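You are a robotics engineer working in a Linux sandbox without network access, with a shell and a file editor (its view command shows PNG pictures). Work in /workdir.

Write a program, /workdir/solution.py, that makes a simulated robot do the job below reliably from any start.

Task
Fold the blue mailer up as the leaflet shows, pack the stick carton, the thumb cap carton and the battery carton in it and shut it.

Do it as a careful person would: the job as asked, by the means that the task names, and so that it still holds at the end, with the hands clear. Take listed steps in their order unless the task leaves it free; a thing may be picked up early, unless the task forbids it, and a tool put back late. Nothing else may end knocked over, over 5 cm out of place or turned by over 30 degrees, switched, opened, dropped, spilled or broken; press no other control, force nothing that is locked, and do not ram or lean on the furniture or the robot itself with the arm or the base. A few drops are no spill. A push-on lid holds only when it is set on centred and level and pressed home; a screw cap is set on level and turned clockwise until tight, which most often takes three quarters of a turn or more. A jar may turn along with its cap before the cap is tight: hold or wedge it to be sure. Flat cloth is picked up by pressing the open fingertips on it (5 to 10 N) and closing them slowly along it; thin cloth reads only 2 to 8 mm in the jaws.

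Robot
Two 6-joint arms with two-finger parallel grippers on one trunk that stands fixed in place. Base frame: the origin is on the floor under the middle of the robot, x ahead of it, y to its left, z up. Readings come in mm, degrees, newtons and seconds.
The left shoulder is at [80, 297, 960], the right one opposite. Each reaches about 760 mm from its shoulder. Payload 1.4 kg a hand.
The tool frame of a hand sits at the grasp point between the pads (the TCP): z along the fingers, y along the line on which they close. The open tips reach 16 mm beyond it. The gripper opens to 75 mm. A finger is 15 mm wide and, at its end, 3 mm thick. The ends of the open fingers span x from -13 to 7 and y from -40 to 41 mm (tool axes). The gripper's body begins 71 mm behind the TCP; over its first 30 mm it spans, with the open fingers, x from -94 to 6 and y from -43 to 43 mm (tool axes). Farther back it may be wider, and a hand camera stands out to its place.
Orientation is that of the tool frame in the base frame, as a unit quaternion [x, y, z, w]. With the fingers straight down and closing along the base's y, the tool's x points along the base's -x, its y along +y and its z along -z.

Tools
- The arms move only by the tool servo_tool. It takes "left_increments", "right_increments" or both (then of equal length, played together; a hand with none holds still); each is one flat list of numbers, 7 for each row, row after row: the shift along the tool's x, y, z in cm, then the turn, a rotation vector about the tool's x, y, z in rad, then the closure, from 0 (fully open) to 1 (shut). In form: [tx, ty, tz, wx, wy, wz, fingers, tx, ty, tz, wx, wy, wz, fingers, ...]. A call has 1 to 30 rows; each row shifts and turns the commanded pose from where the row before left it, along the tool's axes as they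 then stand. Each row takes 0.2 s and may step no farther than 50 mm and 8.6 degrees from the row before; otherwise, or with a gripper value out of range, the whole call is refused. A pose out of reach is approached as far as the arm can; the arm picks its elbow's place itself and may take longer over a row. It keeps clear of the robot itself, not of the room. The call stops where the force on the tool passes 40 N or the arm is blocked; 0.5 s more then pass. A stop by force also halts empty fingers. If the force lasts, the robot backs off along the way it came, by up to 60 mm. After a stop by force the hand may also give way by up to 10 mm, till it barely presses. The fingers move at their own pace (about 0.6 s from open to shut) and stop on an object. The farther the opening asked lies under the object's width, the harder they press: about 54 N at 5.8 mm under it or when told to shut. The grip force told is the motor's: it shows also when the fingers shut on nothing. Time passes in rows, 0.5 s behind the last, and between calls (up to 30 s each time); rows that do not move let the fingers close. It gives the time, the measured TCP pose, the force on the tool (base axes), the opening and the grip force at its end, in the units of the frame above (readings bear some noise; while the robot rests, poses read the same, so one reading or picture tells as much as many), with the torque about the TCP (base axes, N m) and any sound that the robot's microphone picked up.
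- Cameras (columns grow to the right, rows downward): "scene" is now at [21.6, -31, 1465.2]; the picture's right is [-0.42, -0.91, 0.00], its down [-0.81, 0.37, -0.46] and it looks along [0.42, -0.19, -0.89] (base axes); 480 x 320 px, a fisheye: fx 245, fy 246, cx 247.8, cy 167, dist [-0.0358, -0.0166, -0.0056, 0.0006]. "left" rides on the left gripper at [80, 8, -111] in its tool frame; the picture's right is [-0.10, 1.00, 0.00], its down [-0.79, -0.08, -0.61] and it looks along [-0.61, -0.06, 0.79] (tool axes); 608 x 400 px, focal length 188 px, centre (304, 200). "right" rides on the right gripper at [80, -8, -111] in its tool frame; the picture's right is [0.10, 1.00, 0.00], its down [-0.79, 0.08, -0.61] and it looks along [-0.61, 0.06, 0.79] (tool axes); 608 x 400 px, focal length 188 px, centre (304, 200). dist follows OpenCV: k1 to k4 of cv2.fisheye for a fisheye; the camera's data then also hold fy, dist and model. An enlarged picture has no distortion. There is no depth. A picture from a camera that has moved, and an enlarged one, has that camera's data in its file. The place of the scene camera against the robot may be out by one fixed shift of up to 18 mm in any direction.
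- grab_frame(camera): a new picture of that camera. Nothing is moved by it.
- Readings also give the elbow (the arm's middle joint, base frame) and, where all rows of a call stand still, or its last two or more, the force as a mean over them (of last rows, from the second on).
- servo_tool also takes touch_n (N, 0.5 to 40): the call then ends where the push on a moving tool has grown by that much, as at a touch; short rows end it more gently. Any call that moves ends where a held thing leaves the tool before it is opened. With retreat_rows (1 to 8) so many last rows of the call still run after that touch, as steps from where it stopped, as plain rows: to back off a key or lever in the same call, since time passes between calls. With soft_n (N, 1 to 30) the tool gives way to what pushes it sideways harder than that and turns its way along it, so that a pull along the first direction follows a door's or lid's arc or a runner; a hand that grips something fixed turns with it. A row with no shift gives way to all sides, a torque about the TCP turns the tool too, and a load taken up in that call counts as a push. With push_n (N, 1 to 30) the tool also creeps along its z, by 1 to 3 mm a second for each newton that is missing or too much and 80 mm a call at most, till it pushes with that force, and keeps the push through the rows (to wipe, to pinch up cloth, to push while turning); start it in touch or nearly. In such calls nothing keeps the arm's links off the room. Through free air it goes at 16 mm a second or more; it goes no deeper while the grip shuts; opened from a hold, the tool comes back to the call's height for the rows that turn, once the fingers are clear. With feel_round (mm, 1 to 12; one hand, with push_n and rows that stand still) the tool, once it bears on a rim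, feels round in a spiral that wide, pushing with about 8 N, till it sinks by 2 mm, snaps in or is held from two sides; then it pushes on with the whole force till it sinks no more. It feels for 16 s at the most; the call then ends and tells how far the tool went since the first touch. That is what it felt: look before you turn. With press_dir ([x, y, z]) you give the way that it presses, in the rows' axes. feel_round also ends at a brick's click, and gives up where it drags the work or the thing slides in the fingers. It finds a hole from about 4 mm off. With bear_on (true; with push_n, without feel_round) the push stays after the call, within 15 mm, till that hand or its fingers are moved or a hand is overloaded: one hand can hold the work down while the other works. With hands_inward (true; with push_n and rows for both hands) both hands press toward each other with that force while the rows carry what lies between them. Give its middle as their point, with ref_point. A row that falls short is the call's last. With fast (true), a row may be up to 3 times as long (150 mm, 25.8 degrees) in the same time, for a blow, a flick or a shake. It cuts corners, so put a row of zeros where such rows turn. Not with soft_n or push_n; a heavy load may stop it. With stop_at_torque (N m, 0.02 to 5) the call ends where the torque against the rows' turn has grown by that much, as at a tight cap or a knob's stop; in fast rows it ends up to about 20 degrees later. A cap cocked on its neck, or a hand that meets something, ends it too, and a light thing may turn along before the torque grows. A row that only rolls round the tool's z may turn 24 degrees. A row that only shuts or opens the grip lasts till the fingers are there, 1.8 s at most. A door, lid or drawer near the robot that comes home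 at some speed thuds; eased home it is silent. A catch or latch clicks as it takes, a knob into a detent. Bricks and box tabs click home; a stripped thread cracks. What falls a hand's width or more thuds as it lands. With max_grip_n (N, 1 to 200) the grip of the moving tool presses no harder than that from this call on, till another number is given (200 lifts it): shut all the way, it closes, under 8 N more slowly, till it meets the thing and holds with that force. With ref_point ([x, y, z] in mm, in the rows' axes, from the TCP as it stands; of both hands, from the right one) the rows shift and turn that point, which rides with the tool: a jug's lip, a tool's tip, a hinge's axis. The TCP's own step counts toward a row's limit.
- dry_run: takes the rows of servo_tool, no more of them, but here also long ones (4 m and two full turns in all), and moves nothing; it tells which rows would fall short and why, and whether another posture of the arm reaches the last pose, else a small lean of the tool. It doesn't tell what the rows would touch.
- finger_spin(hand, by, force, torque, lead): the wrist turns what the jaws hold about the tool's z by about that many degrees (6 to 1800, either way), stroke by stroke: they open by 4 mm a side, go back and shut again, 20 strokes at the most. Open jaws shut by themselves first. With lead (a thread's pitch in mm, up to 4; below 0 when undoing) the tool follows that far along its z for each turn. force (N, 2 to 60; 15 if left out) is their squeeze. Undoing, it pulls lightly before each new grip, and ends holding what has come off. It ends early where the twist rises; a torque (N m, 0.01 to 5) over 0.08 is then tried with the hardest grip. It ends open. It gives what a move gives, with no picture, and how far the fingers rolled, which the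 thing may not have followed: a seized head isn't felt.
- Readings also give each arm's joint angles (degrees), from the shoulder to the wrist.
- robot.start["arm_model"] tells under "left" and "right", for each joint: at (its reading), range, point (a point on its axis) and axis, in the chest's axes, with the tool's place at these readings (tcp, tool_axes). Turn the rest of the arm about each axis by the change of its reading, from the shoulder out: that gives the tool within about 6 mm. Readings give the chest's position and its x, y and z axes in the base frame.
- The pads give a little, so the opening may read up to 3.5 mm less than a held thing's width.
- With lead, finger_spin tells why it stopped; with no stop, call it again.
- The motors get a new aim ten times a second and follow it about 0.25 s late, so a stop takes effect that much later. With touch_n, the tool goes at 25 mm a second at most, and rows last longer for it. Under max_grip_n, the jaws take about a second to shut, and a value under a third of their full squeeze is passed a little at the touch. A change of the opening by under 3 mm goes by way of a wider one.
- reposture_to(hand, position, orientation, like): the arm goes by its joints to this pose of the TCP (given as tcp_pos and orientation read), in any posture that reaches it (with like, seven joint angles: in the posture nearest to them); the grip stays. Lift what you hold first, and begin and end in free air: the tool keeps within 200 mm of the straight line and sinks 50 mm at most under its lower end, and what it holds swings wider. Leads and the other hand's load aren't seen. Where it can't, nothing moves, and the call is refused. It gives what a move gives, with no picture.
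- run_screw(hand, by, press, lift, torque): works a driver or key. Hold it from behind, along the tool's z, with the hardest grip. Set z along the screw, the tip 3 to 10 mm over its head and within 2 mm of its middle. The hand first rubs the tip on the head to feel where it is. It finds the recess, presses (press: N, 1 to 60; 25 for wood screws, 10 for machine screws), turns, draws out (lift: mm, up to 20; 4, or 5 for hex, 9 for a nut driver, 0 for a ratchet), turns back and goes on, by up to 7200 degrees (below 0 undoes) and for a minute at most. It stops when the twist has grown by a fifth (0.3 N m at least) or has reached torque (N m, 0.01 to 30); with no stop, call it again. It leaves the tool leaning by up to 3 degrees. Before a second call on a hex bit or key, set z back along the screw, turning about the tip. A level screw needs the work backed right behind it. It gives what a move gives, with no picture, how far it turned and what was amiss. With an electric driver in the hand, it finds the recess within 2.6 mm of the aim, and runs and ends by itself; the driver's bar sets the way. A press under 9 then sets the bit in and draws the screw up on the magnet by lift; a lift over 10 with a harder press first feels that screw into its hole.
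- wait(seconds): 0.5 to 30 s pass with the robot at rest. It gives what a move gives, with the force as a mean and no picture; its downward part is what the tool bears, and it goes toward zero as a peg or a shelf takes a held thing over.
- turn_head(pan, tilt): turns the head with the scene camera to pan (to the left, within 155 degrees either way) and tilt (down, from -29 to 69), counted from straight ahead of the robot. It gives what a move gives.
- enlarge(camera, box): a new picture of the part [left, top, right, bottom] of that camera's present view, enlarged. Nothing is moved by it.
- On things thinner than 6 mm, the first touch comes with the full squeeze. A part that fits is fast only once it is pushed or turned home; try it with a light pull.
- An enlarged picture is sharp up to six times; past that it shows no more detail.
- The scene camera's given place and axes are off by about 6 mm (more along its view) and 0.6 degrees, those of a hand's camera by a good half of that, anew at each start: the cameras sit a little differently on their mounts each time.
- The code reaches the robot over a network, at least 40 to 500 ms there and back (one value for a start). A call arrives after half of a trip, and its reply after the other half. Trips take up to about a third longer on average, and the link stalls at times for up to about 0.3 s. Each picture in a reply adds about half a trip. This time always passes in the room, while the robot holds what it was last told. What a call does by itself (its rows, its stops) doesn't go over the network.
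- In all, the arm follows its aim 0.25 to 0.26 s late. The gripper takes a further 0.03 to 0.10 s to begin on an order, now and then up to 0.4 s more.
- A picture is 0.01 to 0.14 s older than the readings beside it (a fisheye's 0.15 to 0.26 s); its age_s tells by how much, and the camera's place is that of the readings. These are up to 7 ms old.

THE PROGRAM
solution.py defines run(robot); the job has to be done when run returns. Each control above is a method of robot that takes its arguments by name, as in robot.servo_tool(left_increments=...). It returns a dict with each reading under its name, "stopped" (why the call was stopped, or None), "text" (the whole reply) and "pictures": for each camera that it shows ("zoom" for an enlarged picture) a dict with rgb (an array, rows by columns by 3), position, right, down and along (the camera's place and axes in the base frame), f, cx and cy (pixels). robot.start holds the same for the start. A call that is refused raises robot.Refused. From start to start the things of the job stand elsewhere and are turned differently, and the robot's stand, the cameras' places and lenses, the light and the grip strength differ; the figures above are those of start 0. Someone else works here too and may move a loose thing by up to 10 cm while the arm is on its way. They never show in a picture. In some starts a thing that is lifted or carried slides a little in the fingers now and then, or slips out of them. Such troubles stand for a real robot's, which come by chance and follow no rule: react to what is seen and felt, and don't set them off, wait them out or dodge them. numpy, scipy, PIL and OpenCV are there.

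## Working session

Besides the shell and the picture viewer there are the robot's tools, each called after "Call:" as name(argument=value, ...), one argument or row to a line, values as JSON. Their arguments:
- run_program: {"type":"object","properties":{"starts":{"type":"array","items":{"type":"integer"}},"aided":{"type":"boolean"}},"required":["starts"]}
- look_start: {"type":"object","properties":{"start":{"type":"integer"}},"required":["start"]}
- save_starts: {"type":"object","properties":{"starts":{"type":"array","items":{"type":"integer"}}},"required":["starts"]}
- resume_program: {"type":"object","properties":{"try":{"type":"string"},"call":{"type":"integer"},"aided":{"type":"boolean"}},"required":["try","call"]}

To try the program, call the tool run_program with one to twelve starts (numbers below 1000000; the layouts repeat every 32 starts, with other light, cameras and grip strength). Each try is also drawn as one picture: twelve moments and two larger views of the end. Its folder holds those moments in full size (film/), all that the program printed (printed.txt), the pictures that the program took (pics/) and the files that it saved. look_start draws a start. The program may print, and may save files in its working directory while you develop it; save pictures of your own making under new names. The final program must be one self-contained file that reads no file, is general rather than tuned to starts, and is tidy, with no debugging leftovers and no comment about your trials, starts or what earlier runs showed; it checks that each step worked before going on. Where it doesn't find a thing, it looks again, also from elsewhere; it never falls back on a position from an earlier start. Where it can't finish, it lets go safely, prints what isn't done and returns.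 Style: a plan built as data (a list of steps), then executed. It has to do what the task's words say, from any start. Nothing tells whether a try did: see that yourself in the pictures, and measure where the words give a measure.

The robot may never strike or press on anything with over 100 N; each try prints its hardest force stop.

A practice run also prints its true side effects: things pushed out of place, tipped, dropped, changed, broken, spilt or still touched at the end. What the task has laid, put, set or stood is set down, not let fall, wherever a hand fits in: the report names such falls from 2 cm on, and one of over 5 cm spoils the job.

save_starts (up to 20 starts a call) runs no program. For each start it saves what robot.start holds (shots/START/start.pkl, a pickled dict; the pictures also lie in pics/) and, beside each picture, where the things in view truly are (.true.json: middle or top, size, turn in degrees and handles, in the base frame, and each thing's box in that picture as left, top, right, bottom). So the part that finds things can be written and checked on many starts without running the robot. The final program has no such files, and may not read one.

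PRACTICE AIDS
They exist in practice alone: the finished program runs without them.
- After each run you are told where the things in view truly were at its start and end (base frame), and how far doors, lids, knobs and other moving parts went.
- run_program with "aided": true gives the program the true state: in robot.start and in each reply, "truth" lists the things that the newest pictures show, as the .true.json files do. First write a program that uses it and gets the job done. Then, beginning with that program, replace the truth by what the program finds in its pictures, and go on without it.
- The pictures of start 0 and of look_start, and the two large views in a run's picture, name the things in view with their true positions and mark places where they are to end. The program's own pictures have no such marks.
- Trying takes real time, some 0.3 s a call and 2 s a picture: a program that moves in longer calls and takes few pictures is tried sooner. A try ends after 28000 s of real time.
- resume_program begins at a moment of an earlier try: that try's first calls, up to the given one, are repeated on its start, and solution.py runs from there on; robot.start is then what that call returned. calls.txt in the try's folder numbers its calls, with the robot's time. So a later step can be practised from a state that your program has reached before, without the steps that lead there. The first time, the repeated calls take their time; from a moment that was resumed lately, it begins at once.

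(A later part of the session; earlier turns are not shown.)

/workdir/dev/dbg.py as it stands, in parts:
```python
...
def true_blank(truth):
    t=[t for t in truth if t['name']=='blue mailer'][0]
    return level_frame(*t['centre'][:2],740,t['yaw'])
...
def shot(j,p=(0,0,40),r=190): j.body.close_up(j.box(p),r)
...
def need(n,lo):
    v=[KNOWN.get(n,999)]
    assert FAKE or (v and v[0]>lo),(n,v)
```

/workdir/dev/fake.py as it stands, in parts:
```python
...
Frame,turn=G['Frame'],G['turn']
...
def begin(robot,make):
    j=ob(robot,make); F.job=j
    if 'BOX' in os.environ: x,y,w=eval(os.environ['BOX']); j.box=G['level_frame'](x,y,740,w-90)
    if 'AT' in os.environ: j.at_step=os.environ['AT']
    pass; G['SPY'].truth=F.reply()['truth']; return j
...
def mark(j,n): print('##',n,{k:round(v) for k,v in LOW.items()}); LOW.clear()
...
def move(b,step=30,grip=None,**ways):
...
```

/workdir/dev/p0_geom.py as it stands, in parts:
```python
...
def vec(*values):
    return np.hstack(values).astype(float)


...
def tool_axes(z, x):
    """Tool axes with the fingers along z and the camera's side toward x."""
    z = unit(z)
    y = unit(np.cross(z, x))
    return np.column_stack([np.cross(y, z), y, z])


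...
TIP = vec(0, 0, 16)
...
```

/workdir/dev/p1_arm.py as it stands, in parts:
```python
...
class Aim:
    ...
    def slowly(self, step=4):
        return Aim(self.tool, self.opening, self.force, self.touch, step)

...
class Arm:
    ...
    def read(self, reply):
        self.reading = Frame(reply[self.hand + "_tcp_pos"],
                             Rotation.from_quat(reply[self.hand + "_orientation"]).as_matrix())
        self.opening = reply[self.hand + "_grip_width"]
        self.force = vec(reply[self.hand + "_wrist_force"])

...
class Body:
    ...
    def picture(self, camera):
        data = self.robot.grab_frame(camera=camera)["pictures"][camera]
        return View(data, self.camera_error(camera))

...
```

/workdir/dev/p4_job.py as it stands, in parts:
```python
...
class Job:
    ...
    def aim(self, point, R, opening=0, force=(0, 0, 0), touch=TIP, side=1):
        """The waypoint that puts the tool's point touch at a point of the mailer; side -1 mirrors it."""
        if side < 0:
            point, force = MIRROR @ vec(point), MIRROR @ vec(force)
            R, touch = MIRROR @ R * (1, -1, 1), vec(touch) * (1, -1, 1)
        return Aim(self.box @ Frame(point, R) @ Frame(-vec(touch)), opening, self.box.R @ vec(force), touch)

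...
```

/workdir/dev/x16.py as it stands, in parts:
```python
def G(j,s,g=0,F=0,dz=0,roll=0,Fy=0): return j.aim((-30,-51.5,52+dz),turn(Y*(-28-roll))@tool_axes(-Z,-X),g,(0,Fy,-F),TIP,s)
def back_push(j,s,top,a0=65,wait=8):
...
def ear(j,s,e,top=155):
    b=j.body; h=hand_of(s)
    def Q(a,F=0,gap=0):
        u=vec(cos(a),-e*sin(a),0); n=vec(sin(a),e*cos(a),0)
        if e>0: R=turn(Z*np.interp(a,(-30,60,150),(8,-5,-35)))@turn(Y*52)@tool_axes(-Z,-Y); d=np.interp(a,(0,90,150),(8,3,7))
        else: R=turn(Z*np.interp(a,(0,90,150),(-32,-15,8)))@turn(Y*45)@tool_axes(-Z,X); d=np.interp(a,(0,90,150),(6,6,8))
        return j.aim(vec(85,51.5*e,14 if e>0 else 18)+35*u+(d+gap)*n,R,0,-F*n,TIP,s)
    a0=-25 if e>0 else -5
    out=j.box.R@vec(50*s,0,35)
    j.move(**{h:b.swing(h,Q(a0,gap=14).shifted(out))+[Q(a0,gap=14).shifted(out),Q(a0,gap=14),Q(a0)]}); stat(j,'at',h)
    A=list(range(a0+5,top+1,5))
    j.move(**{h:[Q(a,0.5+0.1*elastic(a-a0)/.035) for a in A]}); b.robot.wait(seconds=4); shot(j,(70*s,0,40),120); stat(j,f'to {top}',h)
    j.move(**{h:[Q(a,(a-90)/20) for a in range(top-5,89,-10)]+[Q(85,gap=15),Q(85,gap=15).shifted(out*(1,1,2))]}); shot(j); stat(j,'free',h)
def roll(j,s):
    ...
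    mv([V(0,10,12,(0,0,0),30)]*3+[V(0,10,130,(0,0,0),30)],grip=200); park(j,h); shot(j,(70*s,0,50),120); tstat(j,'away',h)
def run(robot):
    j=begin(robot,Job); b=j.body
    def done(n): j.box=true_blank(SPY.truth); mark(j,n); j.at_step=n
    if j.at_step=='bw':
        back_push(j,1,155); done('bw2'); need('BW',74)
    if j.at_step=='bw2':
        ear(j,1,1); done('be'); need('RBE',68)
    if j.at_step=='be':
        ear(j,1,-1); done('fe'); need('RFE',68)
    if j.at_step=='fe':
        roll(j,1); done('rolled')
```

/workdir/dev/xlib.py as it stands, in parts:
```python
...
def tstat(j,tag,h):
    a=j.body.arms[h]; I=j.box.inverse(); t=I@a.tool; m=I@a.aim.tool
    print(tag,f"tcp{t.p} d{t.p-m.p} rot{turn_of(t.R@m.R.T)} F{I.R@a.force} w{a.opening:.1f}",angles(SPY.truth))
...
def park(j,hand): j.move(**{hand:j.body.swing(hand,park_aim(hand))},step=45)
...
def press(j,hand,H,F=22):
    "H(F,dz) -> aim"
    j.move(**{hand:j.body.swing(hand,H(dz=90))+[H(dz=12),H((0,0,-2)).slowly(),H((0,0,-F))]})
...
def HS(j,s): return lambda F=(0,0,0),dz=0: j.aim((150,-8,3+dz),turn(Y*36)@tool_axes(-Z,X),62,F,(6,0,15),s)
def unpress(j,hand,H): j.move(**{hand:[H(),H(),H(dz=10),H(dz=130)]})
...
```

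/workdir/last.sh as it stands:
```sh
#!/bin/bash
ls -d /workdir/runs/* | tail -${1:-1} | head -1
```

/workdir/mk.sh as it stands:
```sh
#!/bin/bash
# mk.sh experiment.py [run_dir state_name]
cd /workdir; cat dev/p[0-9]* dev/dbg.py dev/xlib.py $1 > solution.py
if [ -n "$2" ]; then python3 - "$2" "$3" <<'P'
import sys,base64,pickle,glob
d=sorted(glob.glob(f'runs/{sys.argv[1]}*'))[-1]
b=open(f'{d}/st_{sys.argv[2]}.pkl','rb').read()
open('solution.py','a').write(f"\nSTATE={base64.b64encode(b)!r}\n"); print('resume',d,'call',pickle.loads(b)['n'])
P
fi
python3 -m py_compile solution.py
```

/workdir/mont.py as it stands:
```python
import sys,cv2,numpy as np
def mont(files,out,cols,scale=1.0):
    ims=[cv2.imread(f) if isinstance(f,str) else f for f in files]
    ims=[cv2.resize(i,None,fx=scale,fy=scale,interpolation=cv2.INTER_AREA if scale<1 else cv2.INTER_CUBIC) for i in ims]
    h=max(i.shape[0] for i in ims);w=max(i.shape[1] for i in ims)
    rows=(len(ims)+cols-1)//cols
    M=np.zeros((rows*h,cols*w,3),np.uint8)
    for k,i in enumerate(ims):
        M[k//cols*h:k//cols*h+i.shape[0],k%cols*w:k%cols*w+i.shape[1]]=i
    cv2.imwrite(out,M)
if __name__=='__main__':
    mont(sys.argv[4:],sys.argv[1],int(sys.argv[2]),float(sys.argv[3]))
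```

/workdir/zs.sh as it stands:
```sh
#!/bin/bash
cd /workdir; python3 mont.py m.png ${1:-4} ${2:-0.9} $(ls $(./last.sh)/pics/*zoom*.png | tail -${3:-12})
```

Call:
resume_program(
  try="055_start11",
  call=90,
  aided=true,
)

```text
start 11: the program crashed; ended at 296 s after 14 calls; force stops 0; side effects: spares box front is still touched; spares box flap is still touched; picture: runs/056_start11/film.png
truly, at the start (base frame, mm): blue mailer middle [407.0, 59.0, 741.0], turned -83.0 degrees; stick carton middle [381.0, -243.0, 748.0], turned 163.0 degrees; blue mailer inside top [411.0, 59.0, 743.0], turned -83.0 degrees; thumb cap carton middle [583.0, -174.0, 748.0], turned 2.0 degrees; battery carton middle [354.0, -139.0, 748.0], turned -106.0 degrees; blue mailer front wall middle [321.0, 48.0, 741.0], turned to 0.0 degrees (shut 90.0, open 0.0); blue mailer right front ear middle [336.0, -59.0, 741.0], turned to -0.0 degrees (shut 90.0, open 0.0); blue mailer left front ear middle [308.0, 155.0, 741.0], turned to -0.0 degrees (shut 90.0, open 0.0); blue mailer right inner wall middle [432.0, -140.0, 741.0], turned to -0.0 degrees (shut 90.0, open 0.0); blue mailer right wall top middle [428.0, -103.0, 741.0], turned to -0.0 degrees (shut 90.0, open 0.0); blue mailer right outer wall middle [423.0, -64.0, 741.0], turned to -0.0 degrees (shut 90.0, open 0.0); blue mailer left outer wall middle [391.0, 182.0, 741.0], turned to -0.0 degrees (shut 90.0, open 0.0); blue mailer left wall top middle [386.0, 220.0, 741.0], turned to -0.0 degrees (shut 90.0, open 0.0); blue mailer back wall middle [493.0, 70.0, 741.0], turned to -0.0 degrees (shut 90.0, open 0.0); blue mailer right back ear middle [505.0, -37.0, 741.0], turned to 0.0 degrees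 (shut 90.0, open 0.0); blue mailer left inner wall middle [381.0, 258.0, 741.0], turned to -0.0 degrees (shut 90.0, open 0.0)
truly, at the end (base frame, mm): blue mailer middle [391.0, 62.0, 741.0], turned -93.0 degrees; stick carton middle [381.0, -243.0, 748.0], turned 163.0 degrees; blue mailer inside top [395.0, 62.0, 743.0], turned -93.0 degrees; thumb cap carton middle [583.0, -174.0, 748.0], turned 2.0 degrees; battery carton middle [499.0, -279.0, 748.0], turned 178.0 degrees; blue mailer front wall middle [339.0, 65.0, 777.0], turned to 90.1 degrees (shut 90.0, open 0.0); blue mailer right lid wing middle [384.0, -40.0, 845.0], turned to 1.3 degrees (shut 90.0, open 0.0); blue mailer lid middle [390.0, 62.0, 846.0], turned to -30.6 degrees (shut 90.0, open 0.0); blue mailer left front ear middle [345.0, 173.0, 776.0], turned to 0.3 degrees (shut 90.0, open 0.0); blue mailer right back ear middle [415.0, -47.0, 768.0], turned to 0.6 degrees (shut 90.0, open 0.0); blue mailer left lid wing middle [395.0, 165.0, 845.0], turned to 0.2 degrees (shut 90.0, open 0.0); blue mailer right wall top middle [382.0, -100.0, 742.0], turned to 0.3 degrees (shut 90.0, open 0.0); blue mailer back wall middle [420.0, 61.0, 769.0], turned to 129.3 degrees (shut 90.0, open 0.0); blue mailer right inner wall middle [380.0, -138.0, 742.0], turned to 0.1 degrees (shut 90.0, open 0.0); blue mailer right outer wall middle [384.0, -61.0, 741.0], turned to 0.0 degrees (shut 90.0, open 0.0); blue mailer right front ear middle [334.0, -42.0, 776.0], turned to 0.2 degrees (shut 90.0, open 0.0)
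truly, parts that move: blue mailer front wall turns from 90 (shut) to 0 (open) degrees: 0 at the start, -51.7 to 90.3 on the way, 90.1 at the end; blue mailer right front ear turns from 90 (shut) to 0 (open) degrees: -0 at the start, -0 to 0.3 on the way, 0.2 at the end; blue mailer left front ear turns from 90 (shut) to 0 (open) degrees: -0 at the start, -0 to 0.3 on the way, 0.3 at the end; blue mailer right inner wall turns from 90 (shut) to 0 (open) degrees: -0 at the start, -0 to 0.1 on the way, 0.1 at the end; blue mailer right wall top turns from 90 (shut) to 0 (open) degrees: -0 at the start, -0 to 0.3 on the way, 0.3 at the end; blue mailer right outer wall turns from 90 (shut) to 0 (open) degrees: -0 at the start, -2.9 to 0.6 on the way, 0 at the end; blue mailer left outer wall turns from 90 (shut) to 0 (open) degrees: -0 at the start, -2.9 to -0 on the way, 0 at the end; blue mailer left wall top turns from 90 (shut) to 0 (open) degrees: -0 at the start, -0 to 0.1 on the way, 0.1 at the end
behind tip[59.8 80.6 43.6] aim[60.  82.  46.8] F[-0.3  5.8 -1.8] w0 M(392,64,741) -92 t0 BW=74 FW=90 RLW=2
to 155 tip[61.6 16.7 29.6] aim[60.   5.1 29.8] F[ 1.6  8.  14.5] w0 M(392,64,741) -92 t0 BW=142 FW=90 LBE=-13 Lid=-51 RBE=-13 RLW=1
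free tip[167.1  88.7  49.6] aim[165.   88.9  49.7] F[-1.6 -4.1  1.1] w0 M(392,64,741) -92 t0 BW=129 FW=90 LBE=-1 Lid=-31 RBE=-1
## bw2 call 97 M(392,64,741) -92 t0 BW=129 FW=90 LBE=-1 Lid=-31 RBE=-1
at tip[115.7  69.9   8.5] aim[113.3  73.5  14. ] F[-0.   2.9 -1.2] w0 M(392,64,741) -92 t0 BW=129 FW=90 LBE=-1 Lid=-31 RBE=-1 RLW=1
to 155 tip[57.7 59.9 34.7] aim[56.2 30.4 14. ] F[ 1.9 -0.4  2.1] w0 M(392,64,741) -92 t0 BW=129 FW=90 LBE=-1 Lid=-30 RBE=1 RLW=5
free tip[156.5  18.6  84.4] aim[156.3  18.2  84. ] F[-0.6  2.9 -1.3] w0 M(391,62,741) -93 t0 BW=129 FW=90 Lid=-31 RBE=1 RLW=1
## be call 104 M(391,62,741) -93 t0 BW=129 FW=90 Lid=-31 RBE=1 RLW=1
Traceback (most recent call last):
  File "solution.py", line 894, in run
    ear(j,1,1); done('be'); need('RBE',68)
                            ~~~~^^^^^^^^^^
  File "solution.py", line 578, in need
    assert FAKE or (v and v[0]>lo),(n,v)
           ^^^^^^^^^^^^^^^^^^^^^^^
AssertionError: ('RBE', [0.6])
```

```bash
cd /workdir && ./zs.sh 3 0.9 6
```

```text
(no output)
```

View /workdir/m.png

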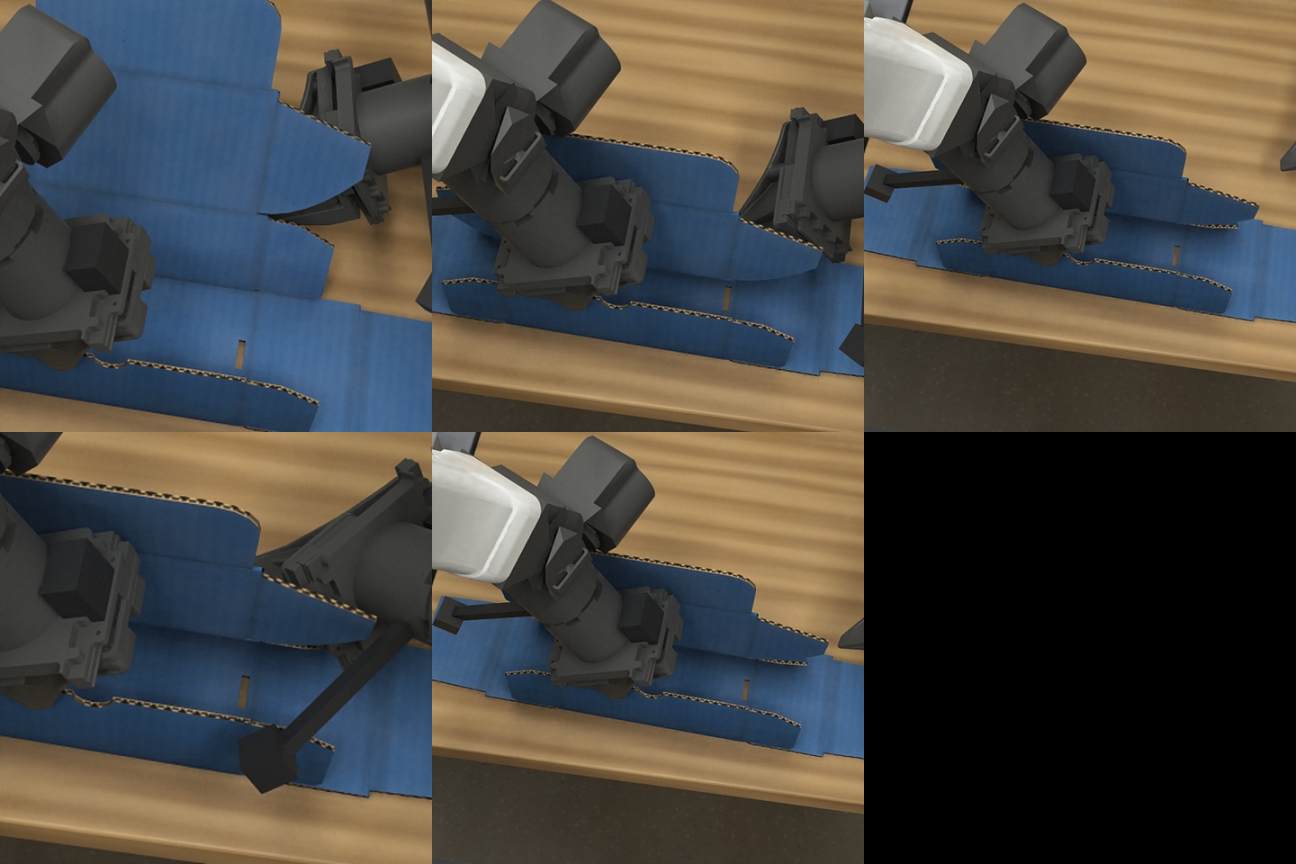

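```bash
cd /workdir && python3 - <<'P'
s=open('dev/x16.py').read()
s=s.replace("""        return j.aim(vec(85,51.5*e,14 if e>0 else 18)+35*u+(d+gap)*n,R,0,-F*n,TIP,s)""",
"""        W=turn(X*-np.interp(a,(-10,30,90,150),(22,12,10,20))) if e>0 else np.eye(3)
        return j.aim(vec(85,51.5*e,1.5)+W@(vec(0,0,20)+35*u+(d+gap)*n),R,0,-F*W@n,TIP,s)""")
s=s.replace("a0=-25 if e>0 else -5","a0=-5")
s=s.replace("""    if j.at_step=='bw':
        back_push(j,1,155); done('bw2'); need('BW',74)
    if j.at_step=='bw2':""","""    if j.at_step=='bw':""")
open('dev/x16.py','w').write(s)
P
./mk.sh dev/x16.py 055 bw && python3 dev/fake.py 2>&1 | grep -E '!!|##|Error|Trace' | head -40
```

```text
resume runs/055_start11 call 90
## be {'rm': 18, 'rc': 99}
   !! arms 25 mm at row 31 balls [8, 13]
## fe {'rm': 18, 'rc': 34}
## under {'lm': 52, 'lc': 99, 'rm': 28, 'rc': 40}
   !! arms 18 mm at row 6 balls [8, 25]
## prelock {'rm': 28, 'rc': 51}
   !! arms 21 mm at row 0 balls [8, 25]
   !! arms 20 mm at row 3 balls [8, 15]
## rolled {'rm': 15, 'rc': 68}
```

Call:
resume_program(
  try="055_start11",
  call=90,
  aided=true,
)

```text
start 11: the program ran to its end; ended at 326 s after 28 calls; force stops 0; side effects: spares box front is still touched; picture: runs/057_start11/film.png
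truly, at the start (base frame, mm): blue mailer middle [407.0, 59.0, 741.0], turned -83.0 degrees; stick carton middle [381.0, -243.0, 748.0], turned 163.0 degrees; blue mailer inside top [411.0, 59.0, 743.0], turned -83.0 degrees; thumb cap carton middle [583.0, -174.0, 748.0], turned 2.0 degrees; battery carton middle [354.0, -139.0, 748.0], turned -106.0 degrees; blue mailer front wall middle [321.0, 48.0, 741.0], turned to 0.0 degrees (shut 90.0, open 0.0); blue mailer right front ear middle [336.0, -59.0, 741.0], turned to -0.0 degrees (shut 90.0, open 0.0); blue mailer left front ear middle [308.0, 155.0, 741.0], turned to -0.0 degrees (shut 90.0, open 0.0); blue mailer right inner wall middle [432.0, -140.0, 741.0], turned to -0.0 degrees (shut 90.0, open 0.0); blue mailer right wall top middle [428.0, -103.0, 741.0], turned to -0.0 degrees (shut 90.0, open 0.0); blue mailer right outer wall middle [423.0, -64.0, 741.0], turned to -0.0 degrees (shut 90.0, open 0.0); blue mailer left outer wall middle [391.0, 182.0, 741.0], turned to -0.0 degrees (shut 90.0, open 0.0); blue mailer left wall top middle [386.0, 220.0, 741.0], turned to -0.0 degrees (shut 90.0, open 0.0); blue mailer back wall middle [493.0, 70.0, 741.0], turned to -0.0 degrees (shut 90.0, open 0.0); blue mailer right back ear middle [505.0, -37.0, 741.0], turned to 0.0 degrees (shut 90.0, open 0.0); blue mailer left inner wall middle [381.0, 258.0, 741.0], turned to -0.0 degrees (shut 90.0, open 0.0)
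truly, at the end (base frame, mm): blue mailer middle [397.0, 66.0, 742.0], turned -91.0 degrees; stick carton middle [381.0, -242.0, 748.0], turned 163.0 degrees; blue mailer inside top [401.0, 66.0, 744.0], turned -91.0 degrees; thumb cap carton middle [583.0, -174.0, 748.0], turned 2.0 degrees; battery carton middle [499.0, -279.0, 748.0], turned 178.0 degrees; blue mailer front wall middle [345.0, 67.0, 778.0], turned to 89.1 degrees (shut 90.0, open 0.0); blue mailer left front ear middle [347.0, 175.0, 775.0], turned to 0.3 degrees (shut 90.0, open 0.0); blue mailer left outer wall middle [400.0, 190.0, 742.0], turned to 0.6 degrees (shut 90.0, open 0.0); blue mailer right front ear middle [366.0, -19.0, 777.0], turned to 89.3 degrees (shut 90.0, open 0.0); blue mailer back wall middle [463.0, 64.0, 775.0], turned to 66.0 degrees (shut 90.0, open 0.0); blue mailer left back ear middle [465.0, 172.0, 772.0], turned to 0.1 degrees (shut 90.0, open 0.0); blue mailer right inner wall middle [394.0, -39.0, 827.0], turned to 37.5 degrees (shut 90.0, open 0.0); blue mailer left wall top middle [401.0, 228.0, 742.0], turned to 0.1 degrees (shut 90.0, open 0.0); blue mailer right back ear middle [439.0, -22.0, 783.0], turned to 84.0 degrees (shut 90.0, open 0.0); blue mailer right outer wall middle [394.0, -45.0, 771.0], turned to 50.5 degrees (shut 90.0, open 0.0); blue mailer lid middle [498.0, 64.0, 853.0], turned to -0.0 degrees (shut 90.0, open 0.0)
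truly, parts that move: blue mailer front wall turns from 90 (shut) to 0 (open) degrees: 0 at the start, 0 to 89.9 on the way, 89.1 at the end; blue mailer right front ear turns from 90 (shut) to 0 (open) degrees: -0 at the start, -0 to 172 on the way, 89.3 at the end; blue mailer left front ear turns from 90 (shut) to 0 (open) degrees: -0 at the start, -0 to 0.3 on the way, 0.3 at the end; blue mailer right inner wall turns from 90 (shut) to 0 (open) degrees: -0 at the start, -0 to 71.9 on the way, 37.5 at the end; blue mailer right wall top turns from 90 (shut) to 0 (open) degrees: -0 at the start, -0 to 89.9 on the way, 51.1 at the end; blue mailer right outer wall turns from 90 (shut) to 0 (open) degrees: -0 at the start, -0 to 90.6 on the way, 50.5 at the end; blue mailer left outer wall turns from 90 (shut) to 0 (open) degrees: -0 at the start, -0 to 2.2 on the way, 0.6 at the end; blue mailer left wall top turns from 90 (shut) to 0 (open) degrees: -0 at the start, -0 to 0.1 on the way, 0.1 at the end
9.2  68.9  16.3] F[ 0.4  4.2 -1.5] w0 M(392,64,741) -92 t0 BW=68 FW=90 RBE=1 RLW=1
to 155 tip[58.1 47.3 29.5] aim[56.2 38.5 27.5] F[ 2.5 -2.4  1.8] w0 M(392,64,741) -92 t0 BW=48 FW=90 RBE=145 RLW=1
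free tip[156.4  21.6  96.1] aim[156.3  22.3  97.1] F[ 0.   0.  -1.9] w0 M(392,64,741) -92 t0 BW=64 FW=90 RBE=84 RLW=1
## be call 97 M(392,64,741) -92 t0 BW=64 FW=90 RBE=84 RLW=1
at tip[119.2 -60.7  20.4] aim[119.3 -60.5  21.5] F[ 1.2 -1.8  1.6] w0 M(392,64,741) -92 t0 BW=64 FW=90 RBE=84
to 155 tip[ 51.5 -41.9  23.2] aim[ 56.7 -29.5  21.5] F[1.2 2.  1.5] w0 M(392,64,741) -92 t0 BW=64 FW=90 RBE=84 RFE=172 RLW=1
free tip[159.3 -20.   90.3] aim[159.  -18.5  91.5] F[-1.5  0.6 -2.1] w0 M(392,64,741) -92 t0 BW=64 FW=90 RBE=84 RFE=101 RLW=1
## fe call 104 M(392,64,741) -92 t0 BW=64 FW=90 RBE=84 RFE=101 RLW=1
lifted tcp[-39.3 -48.1 101.2] d[-1.   3.4  0.5] rot[1.  0.1 0.1] F[ 0.1  0.2 -1. ] w2.7 M(395,64,761) -92 t18 BW=64 FW=71 LOW=2 RBE=84 RFE=101
lowered tcp[-39.2 -50.6  65.8] d[-1.7  0.9 -0.3] rot[0.4 0.2 0.2] F[-2.1  0.3 18.4] w2.7 M(396,68,741) -91 t0 BW=65 FW=89 RBE=84 RFE=101 RIW=5 ROW=8 RWT=5
## under call 108 M(396,68,741) -91 t0 BW=65 FW=89 RBE=84 RFE=101 RIW=5 ROW=8 RWT=5
55 tip[121.1  -4.8 103.5] aim[120.9  -3.  105.8] F[ 1.3  0.5 -2.2] w0 M(396,68,741) -91 t0 BW=65 FW=90 RBE=84 RFE=101 RIW=5 RLW=1 ROW=71 RWT=6
120 tcp[73.6 -8.1 63.5] d[-0.  -1.4  2. ] rot[-0.6  0.1  0.1] F[ 4.3 -2.2  2.1] w47.9 M(396,68,741) -91 t0 BW=65 FW=90 RBE=91 RFE=102 RIW=24 RLW=1 ROW=91 RWT=90
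STOPPED ['right hand out of reach, approached as far as the arm can: row 7 (row 7: the arm would meet the other arm; short by 24.0 mm and 6.0 degrees)']
150 tcp[72.4 -5.8 42.8] d[0. 0. 0.] rot[0. 0. 0.] F[ 4.1 -0.3  3.5] w34.6 M(396,68,741) -91 t0 BW=65 FW=90 RBE=90 RFE=96 RIW=63 RLW=1 ROW=90 RWT=89
## prelock call 113 M(396,68,741) -91 t0 BW=65 FW=90 RBE=90 RFE=96 RIW=63 RLW=1 ROW=90 RWT=89
   >> stopped in row 2 (right hand): the held thing left the tool; the commanded pose is now the measured one
STOPPED stopped in row 2 (right hand): the held thing left the tool; the commanded pose is now the measured one
lock tcp[77.9 -4.7 41.9] d[0. 0. 0.] rot[0. 0. 0.] F[-1.   0.9  2. ] w28.5 M(396,68,742) -91 t0 BW=65 FW=89 RBE=90 RFE=94 RIW=70 RLW=1 ROW=90 RWT=88
away tcp[ 469.9 -117.9  228. ] d[-0.3 -0.  -2. ] rot[ 0.1  0.1 -0. ] F[1.  2.  1.2] w0.0 M(397,66,742) -91 t1 BW=66 FW=89 LOW=1 RBE=84 RFE=89 RIW=38 ROW=50
## rolled call 118 M(397,66,742) -91 t1 BW=66 FW=89 LOW=1 RBE=84 RFE=89 RIW=38 ROW=50
```

```bash
cd /workdir && python3 - <<'P'
s=open('dev/x16.py').read()
s=s.replace("def G(j,s,g=0,F=0,dz=0,roll=0,Fy=0): return j.aim((-30,-51.5,52+dz),turn(Y*(-28-roll))@tool_axes(-Z,-X),g,(0,Fy,-F),TIP,s)",
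"def G(j,s,g=0,F=0,dz=0,roll=0,Fy=0,x=-66): return j.aim((x,-51.5,50+dz),turn(Y*(-40-roll))@tool_axes(-Z,-X),g,(0,Fy,-F),TIP,s)")
s=s.replace("""        roll(j,1); done('rolled')""","""        old=lambda *a,**k:G(j,1,*a,roll=-12,x=-30,**k)
        j.move(left=[old(),old(),old(9),old(9),G(j,1,9).slowly(10)]+[G(j,1,0)]*3+[G(j,1,0,12)]); tstat(j,'slid','left'); j.box=true_blank(SPY.truth)
        roll(j,1); done('rolled')""")
open('dev/x16.py','w').write(s)
P
./mk.sh dev/x16.py 057 fe && python3 dev/fake.py 2>&1 | grep -E '!!|##|Error|Trace' | head -40
```

```text
resume runs/057_start11 call 104
## under {'lm': 44, 'lc': 99, 'rm': 28, 'rc': 40}
## prelock {'rm': 28, 'rc': 51}
## rolled {'rm': 15, 'rc': 68}
```

Call:
resume_program(
  try="057_start11",
  call=104,
  aided=true,
)

```text
start 11: the program ran to its end; ended at 332 s after 15 calls; force stops 0; side effects: spares box front is still touched; picture: runs/058_start11/film.png
truly, at the start (base frame, mm): blue mailer middle [407.0, 59.0, 741.0], turned -83.0 degrees; stick carton middle [381.0, -243.0, 748.0], turned 163.0 degrees; blue mailer inside top [411.0, 59.0, 743.0], turned -83.0 degrees; thumb cap carton middle [583.0, -174.0, 748.0], turned 2.0 degrees; battery carton middle [354.0, -139.0, 748.0], turned -106.0 degrees; blue mailer front wall middle [321.0, 48.0, 741.0], turned to 0.0 degrees (shut 90.0, open 0.0); blue mailer right front ear middle [336.0, -59.0, 741.0], turned to -0.0 degrees (shut 90.0, open 0.0); blue mailer left front ear middle [308.0, 155.0, 741.0], turned to -0.0 degrees (shut 90.0, open 0.0); blue mailer right inner wall middle [432.0, -140.0, 741.0], turned to -0.0 degrees (shut 90.0, open 0.0); blue mailer right wall top middle [428.0, -103.0, 741.0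], turned to -0.0 degrees (shut 90.0, open 0.0); blue mailer right outer wall middle [423.0, -64.0, 741.0], turned to -0.0 degrees (shut 90.0, open 0.0); blue mailer left outer wall middle [391.0, 182.0, 741.0], turned to -0.0 degrees (shut 90.0, open 0.0); blue mailer left wall top middle [386.0, 220.0, 741.0], turned to -0.0 degrees (shut 90.0, open 0.0); blue mailer back wall middle [493.0, 70.0, 741.0], turned to -0.0 degrees (shut 90.0, open 0.0); blue mailer right back ear middle [505.0, -37.0, 741.0], turned to 0.0 degrees (shut 90.0, open 0.0); blue mailer left inner wall middle [381.0, 258.0, 741.0], turned to -0.0 degrees (shut 90.0, open 0.0)
truly, at the end (base frame, mm): blue mailer middle [401.0, 136.0, 741.0], turned -92.0 degrees; stick carton middle [381.0, -243.0, 748.0], turned 163.0 degrees; blue mailer inside top [405.0, 136.0, 743.0], turned -92.0 degrees; thumb cap carton middle [583.0, -174.0, 748.0], turned 2.0 degrees; battery carton middle [499.0, -279.0, 748.0], turned 178.0 degrees; blue mailer front wall middle [349.0, 138.0, 777.0], turned to 89.4 degrees (shut 90.0, open 0.0); blue mailer left front ear middle [354.0, 246.0, 775.0], turned to 0.3 degrees (shut 90.0, open 0.0); blue mailer left outer wall middle [406.0, 260.0, 742.0], turned to 1.5 degrees (shut 90.0, open 0.0); blue mailer back wall middle [467.0, 134.0, 774.0], turned to 66.6 degrees (shut 90.0, open 0.0); blue mailer right front ear middle [369.0, 53.0, 776.0], turned to 91.6 degrees (shut 90.0, open 0.0); blue mailer left back ear middle [470.0, 241.0, 773.0], turned to 0.1 degrees (shut 90.0, open 0.0); blue mailer left wall top middle [407.0, 299.0, 743.0], turned to 0.4 degrees (shut 90.0, open 0.0); blue mailer right back ear middle [442.0, 47.0, 782.0], turned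 to 83.6 degrees (shut 90.0, open 0.0); blue mailer lid middle [501.0, 132.0, 852.0], turned to -0.2 degrees (shut 90.0, open 0.0); blue mailer left lid wing middle [504.0, 235.0, 852.0], turned to 0.2 degrees (shut 90.0, open 0.0); blue mailer right outer wall middle [397.0, 12.0, 742.0], turned to 0.3 degrees (shut 90.0, open 0.0)
truly, parts that move: blue mailer front wall turns from 90 (shut) to 0 (open) degrees: 0 at the start, 0 to 89.9 on the way, 89.4 at the end; blue mailer right front ear turns from 90 (shut) to 0 (open) degrees: -0 at the start, -0 to 172 on the way, 91.6 at the end; blue mailer left front ear turns from 90 (shut) to 0 (open) degrees: -0 at the start, -0 to 0.3 on the way, 0.3 at the end; blue mailer right inner wall turns from 90 (shut) to 0 (open) degrees: -0 at the start, -0 to 0.1 on the way, 0.1 at the end; blue mailer right wall top turns from 90 (shut) to 0 (open) degrees: -0 at the start, -0 to 0.3 on the way, 0.3 at the end; blue mailer right outer wall turns from 90 (shut) to 0 (open) degrees: -0 at the start, -0 to 0.5 on the way, 0.3 at the end; blue mailer left outer wall turns from 90 (shut) to 0 (open) degrees: -0 at the start, -0 to 2.3 on the way, 1.5 at the end; blue mailer left wall top turns from 90 (shut) to 0 (open) degrees: -0 at the start, -0 to 0.4 on the way, 0.4 at the end
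slid tcp[-77.  -48.8  61. ] d[-0.7  2.7 -1.3] rot[ 1.6  0.1 -0.6] F[1.1 0.3 9.6] w2.7 M(398,100,741) -92 t0 BW=66 FW=88 RBE=84 RFE=101
lifted tcp[-76.6 -46.7  96.7] d[0.3 4.8 0. ] rot[ 1.7  0.4 -0.3] F[ 1.  -0.2 -0.2] w2.7 M(403,135,761) -92 t18 BW=66 FW=70 LOW=2 RBE=84 RFE=101
lowered tcp[-75.3 -50.5  60.9] d[ 1.   1.  -1.4] rot[ 0.4  0.1 -0.5] F[-0.9 -0.7 14.9] w2.7 M(401,136,741) -92 t0 BW=67 FW=89 LOW=2 RBE=84 RFE=101
## under call 109 M(401,136,741) -92 t0 BW=67 FW=89 LOW=2 RBE=84 RFE=101
55 tip[118.1  -5.  106.1] aim[120.9  -3.  105.8] F[ 1.2 -1.2 -0.2] w0 M(401,136,741) -92 t0 BW=67 FW=89 LOW=2 RBE=84 RFE=101 RLW=1
120 tcp[ 64.3 -12.3  61.2] d[-9.3 -5.6 -0.3] rot[-0.9  1.2  1.1] F[ 1.4 -1.7 -0.3] w48.6 M(401,136,741) -92 t0 BW=67 FW=89 LOW=2 RBE=84 RFE=101 RLW=1
150 tcp[ 69.8 -11.5  22.3] d[-2.9 -4.7 -4.2] rot[-0.9  0.7  0.3] F[ 3.7 -1.8  0.6] w34.2 M(401,136,741) -92 t0 BW=67 FW=89 LOW=2 RBE=84 RFE=101 RLW=1
## prelock call 114 M(401,136,741) -92 t0 BW=67 FW=89 LOW=2 RBE=84 RFE=101 RLW=1
lock tcp[85.3 -6.6 24.3] d[ 1.6  0.2 -2.2] rot[-0.3 -0.2  0.1] F[-2.   1.3 -0.1] w2.3 M(401,136,741) -92 t0 BW=67 FW=89 LOW=2 RBE=84 RFE=92 RLW=1
away tcp[ 540.1 -112.6  231.4] d[-0.1 -0.4  1.4] rot[ 0.2 -0.1 -0. ] F[-0.5  1.9  1.6] w0.0 M(401,136,741) -92 t0 BW=67 FW=89 LOW=2 RBE=84 RFE=92
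## rolled call 119 M(401,136,741) -92 t0 BW=67 FW=89 LOW=2 RBE=84 RFE=92
```

```bash
cd /workdir && python3 - <<'P'
s=open('dev/x16.py').read()
s=s.replace("""        j.move(left=[old(),old(),old(9),old(9),G(j,1,9).slowly(10)]+[G(j,1,0)]*3+[G(j,1,0,12)]); tstat(j,'slid','left'); j.box=true_blank(SPY.truth)""",
"""        press(j,'right',HS(j,1),20)
        j.move(left=[old(),old(),old(12),old(12),G(j,1,12).slowly(10)]+[G(j,1,0)]*3+[G(j,1,0,12)]); tstat(j,'slid','left'); unpress(j,'right',HS(j,1)); mark(j,'slid')""")
open('dev/x16.py','w').write(s)
P
./mk.sh dev/x16.py 057 fe && python3 dev/fake.py 2>&1 | grep -E '!!|##|Error|Trace' | head -40
```

```text
resume runs/057_start11 call 104
## slid {'rm': 45, 'rc': 99, 'lm': 44, 'lc': 99}
## under {'lm': 44, 'lc': 99, 'rm': 28, 'rc': 40}
## prelock {'rm': 28, 'rc': 51}
## rolled {'rm': 15, 'rc': 68}
```

Call:
resume_program(
  try="057_start11",
  call=104,
  aided=true,
)

```text
start 11: the program ran to its end; ended at 339 s after 17 calls; force stops 0; side effects: spares box front is still touched; picture: runs/059_start11/film.png
truly, at the start (base frame, mm): blue mailer middle [407.0, 59.0, 741.0], turned -83.0 degrees; stick carton middle [381.0, -243.0, 748.0], turned 163.0 degrees; blue mailer inside top [411.0, 59.0, 743.0], turned -83.0 degrees; thumb cap carton middle [583.0, -174.0, 748.0], turned 2.0 degrees; battery carton middle [354.0, -139.0, 748.0], turned -106.0 degrees; blue mailer front wall middle [321.0, 48.0, 741.0], turned to 0.0 degrees (shut 90.0, open 0.0); blue mailer right front ear middle [336.0, -59.0, 741.0], turned to -0.0 degrees (shut 90.0, open 0.0); blue mailer left front ear middle [308.0, 155.0, 741.0], turned to -0.0 degrees (shut 90.0, open 0.0); blue mailer right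 inner wall middle [432.0, -140.0, 741.0], turned to -0.0 degrees (shut 90.0, open 0.0); blue mailer right wall top middle [428.0, -103.0, 741.0], turned to -0.0 degrees (shut 90.0, open 0.0); blue mailer right outer wall middle [423.0, -64.0, 741.0], turned to -0.0 degrees (shut 90.0, open 0.0); blue mailer left outer wall middle [391.0, 182.0, 741.0], turned to -0.0 degrees (shut 90.0, open 0.0); blue mailer left wall top middle [386.0, 220.0, 741.0], turned to -0.0 degrees (shut 90.0, open 0.0); blue mailer back wall middle [493.0, 70.0, 741.0], turned to -0.0 degrees (shut 90.0, open 0.0); blue mailer right back ear middle [505.0, -37.0, 741.0], turned to 0.0 degrees (shut 90.0, open 0.0); blue mailer left inner wall middle [381.0, 258.0, 741.0], turned to -0.0 degrees (shut 90.0, open 0.0)
truly, at the end (base frame, mm): blue mailer middle [396.0, 70.0, 741.0], turned -91.0 degrees; stick carton middle [381.0, -242.0, 748.0], turned 163.0 degrees; blue mailer inside top [400.0, 70.0, 743.0], turned -91.0 degrees; thumb cap carton middle [583.0, -174.0, 748.0], turned 2.0 degrees; battery carton middle [499.0, -279.0, 748.0], turned 178.0 degrees; blue mailer left front ear middle [346.0, 179.0, 775.0], turned to 0.3 degrees (shut 90.0, open 0.0); blue mailer front wall middle [344.0, 71.0, 777.0], turned to 89.5 degrees (shut 90.0, open 0.0); blue mailer left outer wall middle [398.0, 194.0, 742.0], turned to 0.4 degrees (shut 90.0, open 0.0); blue mailer left wall top middle [399.0, 233.0, 742.0], turned to 0.1 degrees (shut 90.0, open 0.0); blue mailer left back ear middle [463.0, 177.0, 773.0], turned to 0.1 degrees (shut 90.0, open 0.0); blue mailer back wall middle [462.0, 69.0, 774.0], turned to 65.7 degrees (shut 90.0, open 0.0); blue mailer left inner wall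 middle [400.0, 271.0, 742.0], turned to -0.0 degrees (shut 90.0, open 0.0); blue mailer right front ear middle [365.0, -14.0, 776.0], turned to 89.2 degrees (shut 90.0, open 0.0); blue mailer left lid wing middle [498.0, 172.0, 851.0], turned to 0.2 degrees (shut 90.0, open 0.0); blue mailer lid middle [497.0, 68.0, 852.0], turned to 0.2 degrees (shut 90.0, open 0.0); blue mailer right inner wall middle [394.0, -30.0, 815.0], turned to 58.8 degrees (shut 90.0, open 0.0)
truly, parts that move: blue mailer front wall turns from 90 (shut) to 0 (open) degrees: 0 at the start, 0 to 89.8 on the way, 89.5 at the end; blue mailer right front ear turns from 90 (shut) to 0 (open) degrees: -0 at the start, -0 to 102.6 on the way, 89.2 at the end; blue mailer left front ear turns from 90 (shut) to 0 (open) degrees: -0 at the start, -0 to 0.3 on the way, 0.3 at the end; blue mailer right inner wall turns from 90 (shut) to 0 (open) degrees: -0 at the start, -0 to 111.1 on the way, 58.8 at the end; blue mailer right wall top turns from 90 (shut) to 0 (open) degrees: -0 at the start, -0 to 89.8 on the way, 49.9 at the end; blue mailer right outer wall turns from 90 (shut) to 0 (open) degrees: -0 at the start, -0.1 to 90.6 on the way, 50.5 at the end; blue mailer left outer wall turns from 90 (shut) to 0 (open) degrees: -0 at the start, -0 to 1.8 on the way, 0.4 at the end; blue mailer left wall top turns from 90 (shut) to 0 (open) degrees: -0 at the start, -0 to 0.1 on the way, 0.1 at the end
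slid tcp[-73.7 -52.9  60.5] d[ 2.6 -1.4 -1.7] rot[ 0.3 -0.8 -0.3] F[2.2 0.8 7.6] w2.7 M(391,65,741) -91 t0 BW=65 FW=90 RBE=84 RFE=101 RWT=2
## slid call 107 M(391,65,741) -92 t0 BW=65 FW=90 RBE=84 RFE=101 RLW=1 RWT=1
lifted tcp[-76.4 -48.   98.1] d[0.5 3.5 1.4] rot[ 1.1 -0.1 -0.5] F[ 0.1 -0.6 -0.8] w2.7 M(394,67,762) -92 t20 BW=65 FW=69 LOW=2 RFE=101 RWT=1
lowered tcp[-77.2 -50.9  60.4] d[-0.9  0.6 -1.9] rot[ 0.3 -0.  -0. ] F[-2.9 -0.8 14.4] w2.7 M(395,70,741) -92 t0 BW=66 FW=90 RBE=84 RFE=101 RIW=4 ROW=8 RWT=5
## under call 111 M(395,70,741) -92 t0 BW=66 FW=90 RBE=84 RFE=101 RIW=4 ROW=8 RWT=5
55 tip[121.4  -4.7 103.9] aim[120.9  -3.  105.8] F[ 0.6 -0.1 -1.9] w0 M(395,70,741) -91 t0 BW=66 FW=90 RBE=84 RFE=101 RIW=5 RLW=1 ROW=71 RWT=6
120 tcp[73.7 -8.7 64. ] d[ 0.1 -1.9  2.5] rot[-0.6  0.4  0.3] F[ 5.8 -2.5  6.3] w47.9 M(396,70,741) -91 t0 BW=66 FW=90 RBE=91 RFE=102 RIW=20 RLW=1 ROW=91 RWT=90
150 tcp[72.8 -8.2 23.6] d[ 0.1 -1.4 -2.9] rot[-0.2 -0.3 -0.1] F[ 2.9 -1.5  1.7] w33.1 M(396,70,741) -91 t0 BW=66 FW=90 RBE=90 RFE=94 RIW=71 RLW=1 ROW=90 RWT=90
## prelock call 116 M(396,70,741) -91 t0 BW=66 FW=90 RBE=90 RFE=94 RIW=71 RLW=1 ROW=90 RWT=90
lock tcp[86.5 -5.5 24.9] d[ 2.8  1.3 -1.6] rot[-0.  -0.3 -0.4] F[-0.7  0.5 -1.6] w8.7 M(396,71,741) -91 t0 BW=66 FW=90 RBE=90 RFE=90 RIW=111 RLW=1 ROW=90 RWT=69
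away tcp[ 474.2 -108.5  231.1] d[ 0.1 -0.   1.1] rot[ 0.2 -0.4 -0.1] F[-0.2  2.5  0.5] w0.0 M(396,70,741) -91 t0 BW=66 FW=90 RBE=84 RFE=89 RIW=59
## rolled call 121 M(396,70,741) -91 t0 BW=66 FW=90 RBE=84 RFE=89 RIW=59
```

```bash
cd /workdir && python3 - <<'P'
s=open('dev/x16.py').read()
open('dev/xlib.py','a').write(s[:s.index('def run(robot)')])
open('dev/x17.py','w').write('''def run(robot):
    j=begin(robot,Job); b=j.body; s=1; h='right'; mv=lambda w,**k:j.move(**{h:w},**k)
    RR=lambda t:turn(Y*t)@turn(X*25)@tool_axes(-Z,-Y)
    def V(t,g,z,F=(-3,0,-2),close=None): return j.aim((89.7,0,z),RR(t),g if close is None else close,F,(0,-g/2,16),s)
    mv([V(0,g,15,(-1,0,0)) for g in (26,18)]+[V(0,12,15,(0,0,0),0)]*5,grip=30); tstat(j,'lock',h)
    mv([V(0,10,15,(0,0,0),0)]*5,grip=9); tstat(j,'light',h)
    mv([V(0,10,14,(0,0,-10),0)]*3); tstat(j,'10 N',h)
    mv([V(0,10,12,(0,0,-20),0)]*3); tstat(j,'20 N',h); b.picture(h)
    mv([V(0,10,12,(0,0,0),0)]*3); tstat(j,'0 N',h)
    mv([V(0,10,12,(0,0,0),25)]*5); tstat(j,'open',h)
    mv([V(0,10,130,(0,0,0),25)],grip=200); park(j,h); shot(j,(70*s,0,50),120); tstat(j,'away',h); mark(j,'rolled')
''')
P
./mk.sh dev/x17.py 059 prelock && python3 dev/fake.py 2>&1 | grep -E '!!|##|Error|Trace' | head -40
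```

```text
resume runs/059_start11 call 116
## rolled {'rm': 15, 'rc': 34}
```

Call:
resume_program(
  try="059_start11",
  call=116,
  aided=true,
)

```text
start 11: the program ran to its end; ended at 346 s after 10 calls; force stops 0; side effects: spares box front is still touched; picture: runs/060_start11/film.png
truly, at the start (base frame, mm): blue mailer middle [407.0, 59.0, 741.0], turned -83.0 degrees; stick carton middle [381.0, -243.0, 748.0], turned 163.0 degrees; blue mailer inside top [411.0, 59.0, 743.0], turned -83.0 degrees; thumb cap carton middle [583.0, -174.0, 748.0], turned 2.0 degrees; battery carton middle [354.0, -139.0, 748.0], turned -106.0 degrees; blue mailer front wall middle [321.0, 48.0, 741.0], turned to 0.0 degrees (shut 90.0, open 0.0); blue mailer right front ear middle [336.0, -59.0, 741.0], turned to -0.0 degrees (shut 90.0, open 0.0); blue mailer left front ear middle [308.0, 155.0, 741.0], turned to -0.0 degrees (shut 90.0, open 0.0); blue mailer right inner wall middle [432.0, -140.0, 741.0], turned to -0.0 degrees (shut 90.0, open 0.0); blue mailer right wall top middle [428.0, -103.0, 741.0], turned to -0.0 degrees (shut 90.0, open 0.0); blue mailer right outer wall middle [423.0, -64.0, 741.0], turned to -0.0 degrees (shut 90.0, open 0.0); blue mailer left outer wall middle [391.0, 182.0, 741.0], turned to -0.0 degrees (shut 90.0, open 0.0); blue mailer left wall top middle [386.0, 220.0, 741.0], turned to -0.0 degrees (shut 90.0, open 0.0); blue mailer back wall middle [493.0, 70.0, 741.0], turned to -0.0 degrees (shut 90.0, open 0.0); blue mailer right back ear middle [505.0, -37.0, 741.0], turned to 0.0 degrees (shut 90.0, open 0.0); blue mailer left inner wall middle [381.0, 258.0, 741.0], turned to -0.0 degrees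 (shut 90.0, open 0.0)
truly, at the end (base frame, mm): blue mailer middle [396.0, 70.0, 741.0], turned -91.0 degrees; stick carton middle [381.0, -242.0, 748.0], turned 163.0 degrees; blue mailer inside top [400.0, 70.0, 743.0], turned -91.0 degrees; thumb cap carton middle [583.0, -174.0, 748.0], turned 2.0 degrees; battery carton middle [499.0, -279.0, 748.0], turned 178.0 degrees; blue mailer left front ear middle [346.0, 179.0, 775.0], turned to 0.3 degrees (shut 90.0, open 0.0); blue mailer front wall middle [344.0, 71.0, 777.0], turned to 89.5 degrees (shut 90.0, open 0.0); blue mailer left outer wall middle [398.0, 194.0, 742.0], turned to 0.3 degrees (shut 90.0, open 0.0); blue mailer left wall top middle [399.0, 233.0, 742.0], turned to 0.1 degrees (shut 90.0, open 0.0); blue mailer left back ear middle [463.0, 176.0, 773.0], turned to 0.1 degrees (shut 90.0, open 0.0); blue mailer back wall middle [462.0, 69.0, 774.0], turned to 65.8 degrees (shut 90.0, open 0.0); blue mailer left inner wall middle [400.0, 271.0, 742.0], turned to -0.0 degrees (shut 90.0, open 0.0); blue mailer right front ear middle [365.0, -15.0, 776.0], turned to 89.2 degrees (shut 90.0, open 0.0); blue mailer left lid wing middle [499.0, 171.0, 851.0], turned to 0.2 degrees (shut 90.0, open 0.0); blue mailer lid middle [497.0, 68.0, 852.0], turned to 0.2 degrees (shut 90.0, open 0.0); blue mailer right inner wall middle [394.0, -28.0, 812.0], turned to 65.1 degrees (shut 90.0, open 0.0)
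truly, parts that move: blue mailer front wall turns from 90 (shut) to 0 (open) degrees: 0 at the start, 0 to 89.8 on the way, 89.5 at the end; blue mailer right front ear turns from 90 (shut) to 0 (open) degrees: -0 at the start, -0 to 102.6 on the way, 89.2 at the end; blue mailer left front ear turns from 90 (shut) to 0 (open) degrees: -0 at the start, -0 to 0.3 on the way, 0.3 at the end; blue mailer right inner wall turns from 90 (shut) to 0 (open) degrees: -0 at the start, -0 to 111.7 on the way, 65.1 at the end; blue mailer right wall top turns from 90 (shut) to 0 (open) degrees: -0 at the start, -0 to 89.8 on the way, 48.9 at the end; blue mailer right outer wall turns from 90 (shut) to 0 (open) degrees: -0 at the start, -0.1 to 90.6 on the way, 51.1 at the end; blue mailer left outer wall turns from 90 (shut) to 0 (open) degrees: -0 at the start, -0 to 1.8 on the way, 0.3 at the end; blue mailer left wall top turns from 90 (shut) to 0 (open) degrees: -0 at the start, -0 to 0.1 on the way, 0.1 at the end
lock tcp[86.  -6.3 26. ] d[ 2.3  0.4 -3.5] rot[-0.1 -0.4 -0.3] F[-1.6  1.1 -3. ] w8.7 M(396,70,741) -91 t0 BW=66 FW=90 RBE=90 RFE=90 RIW=112 RLW=1 ROW=90 RWT=68
light tcp[86.2 -6.2 26. ] d[ 1.5  0.5 -3.5] rot[-0.1 -0.3 -0.1] F[-2.   1.6 -1.6] w8.7 M(396,70,742) -91 t0 BW=66 FW=90 RBE=90 RFE=90 RIW=112 RLW=1 ROW=90 RWT=68
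10 N tcp[86.7 -7.5 23.4] d[ 2.  -0.8 -5.1] rot[-0.4 -0.3 -0.1] F[-1.6  2.2  8.1] w8.7 M(396,70,741) -91 t0 BW=66 FW=90 RBE=90 RFE=90 RIW=112 RLW=1 ROW=90 RWT=68
20 N tcp[87.5 -9.4 20.7] d[ 2.8 -2.6 -5.8] rot[-0.8 -0.3  0.2] F[-0.3  0.9 18.1] w8.7 M(396,70,741) -91 t0 BW=66 FW=90 RBE=90 RFE=90 RIW=112 RLW=1 ROW=90 RWT=68
0 N tcp[86.6 -6.3 25.3] d[ 1.9  0.5 -1.2] rot[-0.  -0.1 -0.1] F[ 0.8 -1.5  1.3] w8.7 M(396,70,741) -91 t0 BW=66 FW=90 RBE=90 RFE=90 RIW=112 RLW=1 ROW=90 RWT=68
open tcp[86.2 -6.6 25.3] d[ 1.5  0.2 -1.2] rot[-0.  -0.1  0. ] F[-0.4  0.3  0.8] w24.7 M(396,70,741) -91 t0 BW=66 FW=90 RBE=89 RFE=90 RIW=104 RLW=1 ROW=90 RWT=69
away tcp[ 474.1 -109.7  231.6] d[ 0.  -1.1  1.6] rot[ 0.1 -0.4 -0.2] F[0.8 3.  0.3] w0.0 M(396,70,741) -91 t0 BW=66 FW=90 RBE=82 RFE=89 RIW=65
## rolled call 126 M(396,70,741) -91 t0 BW=66 FW=90 RBE=82 RFE=89 RIW=65
```

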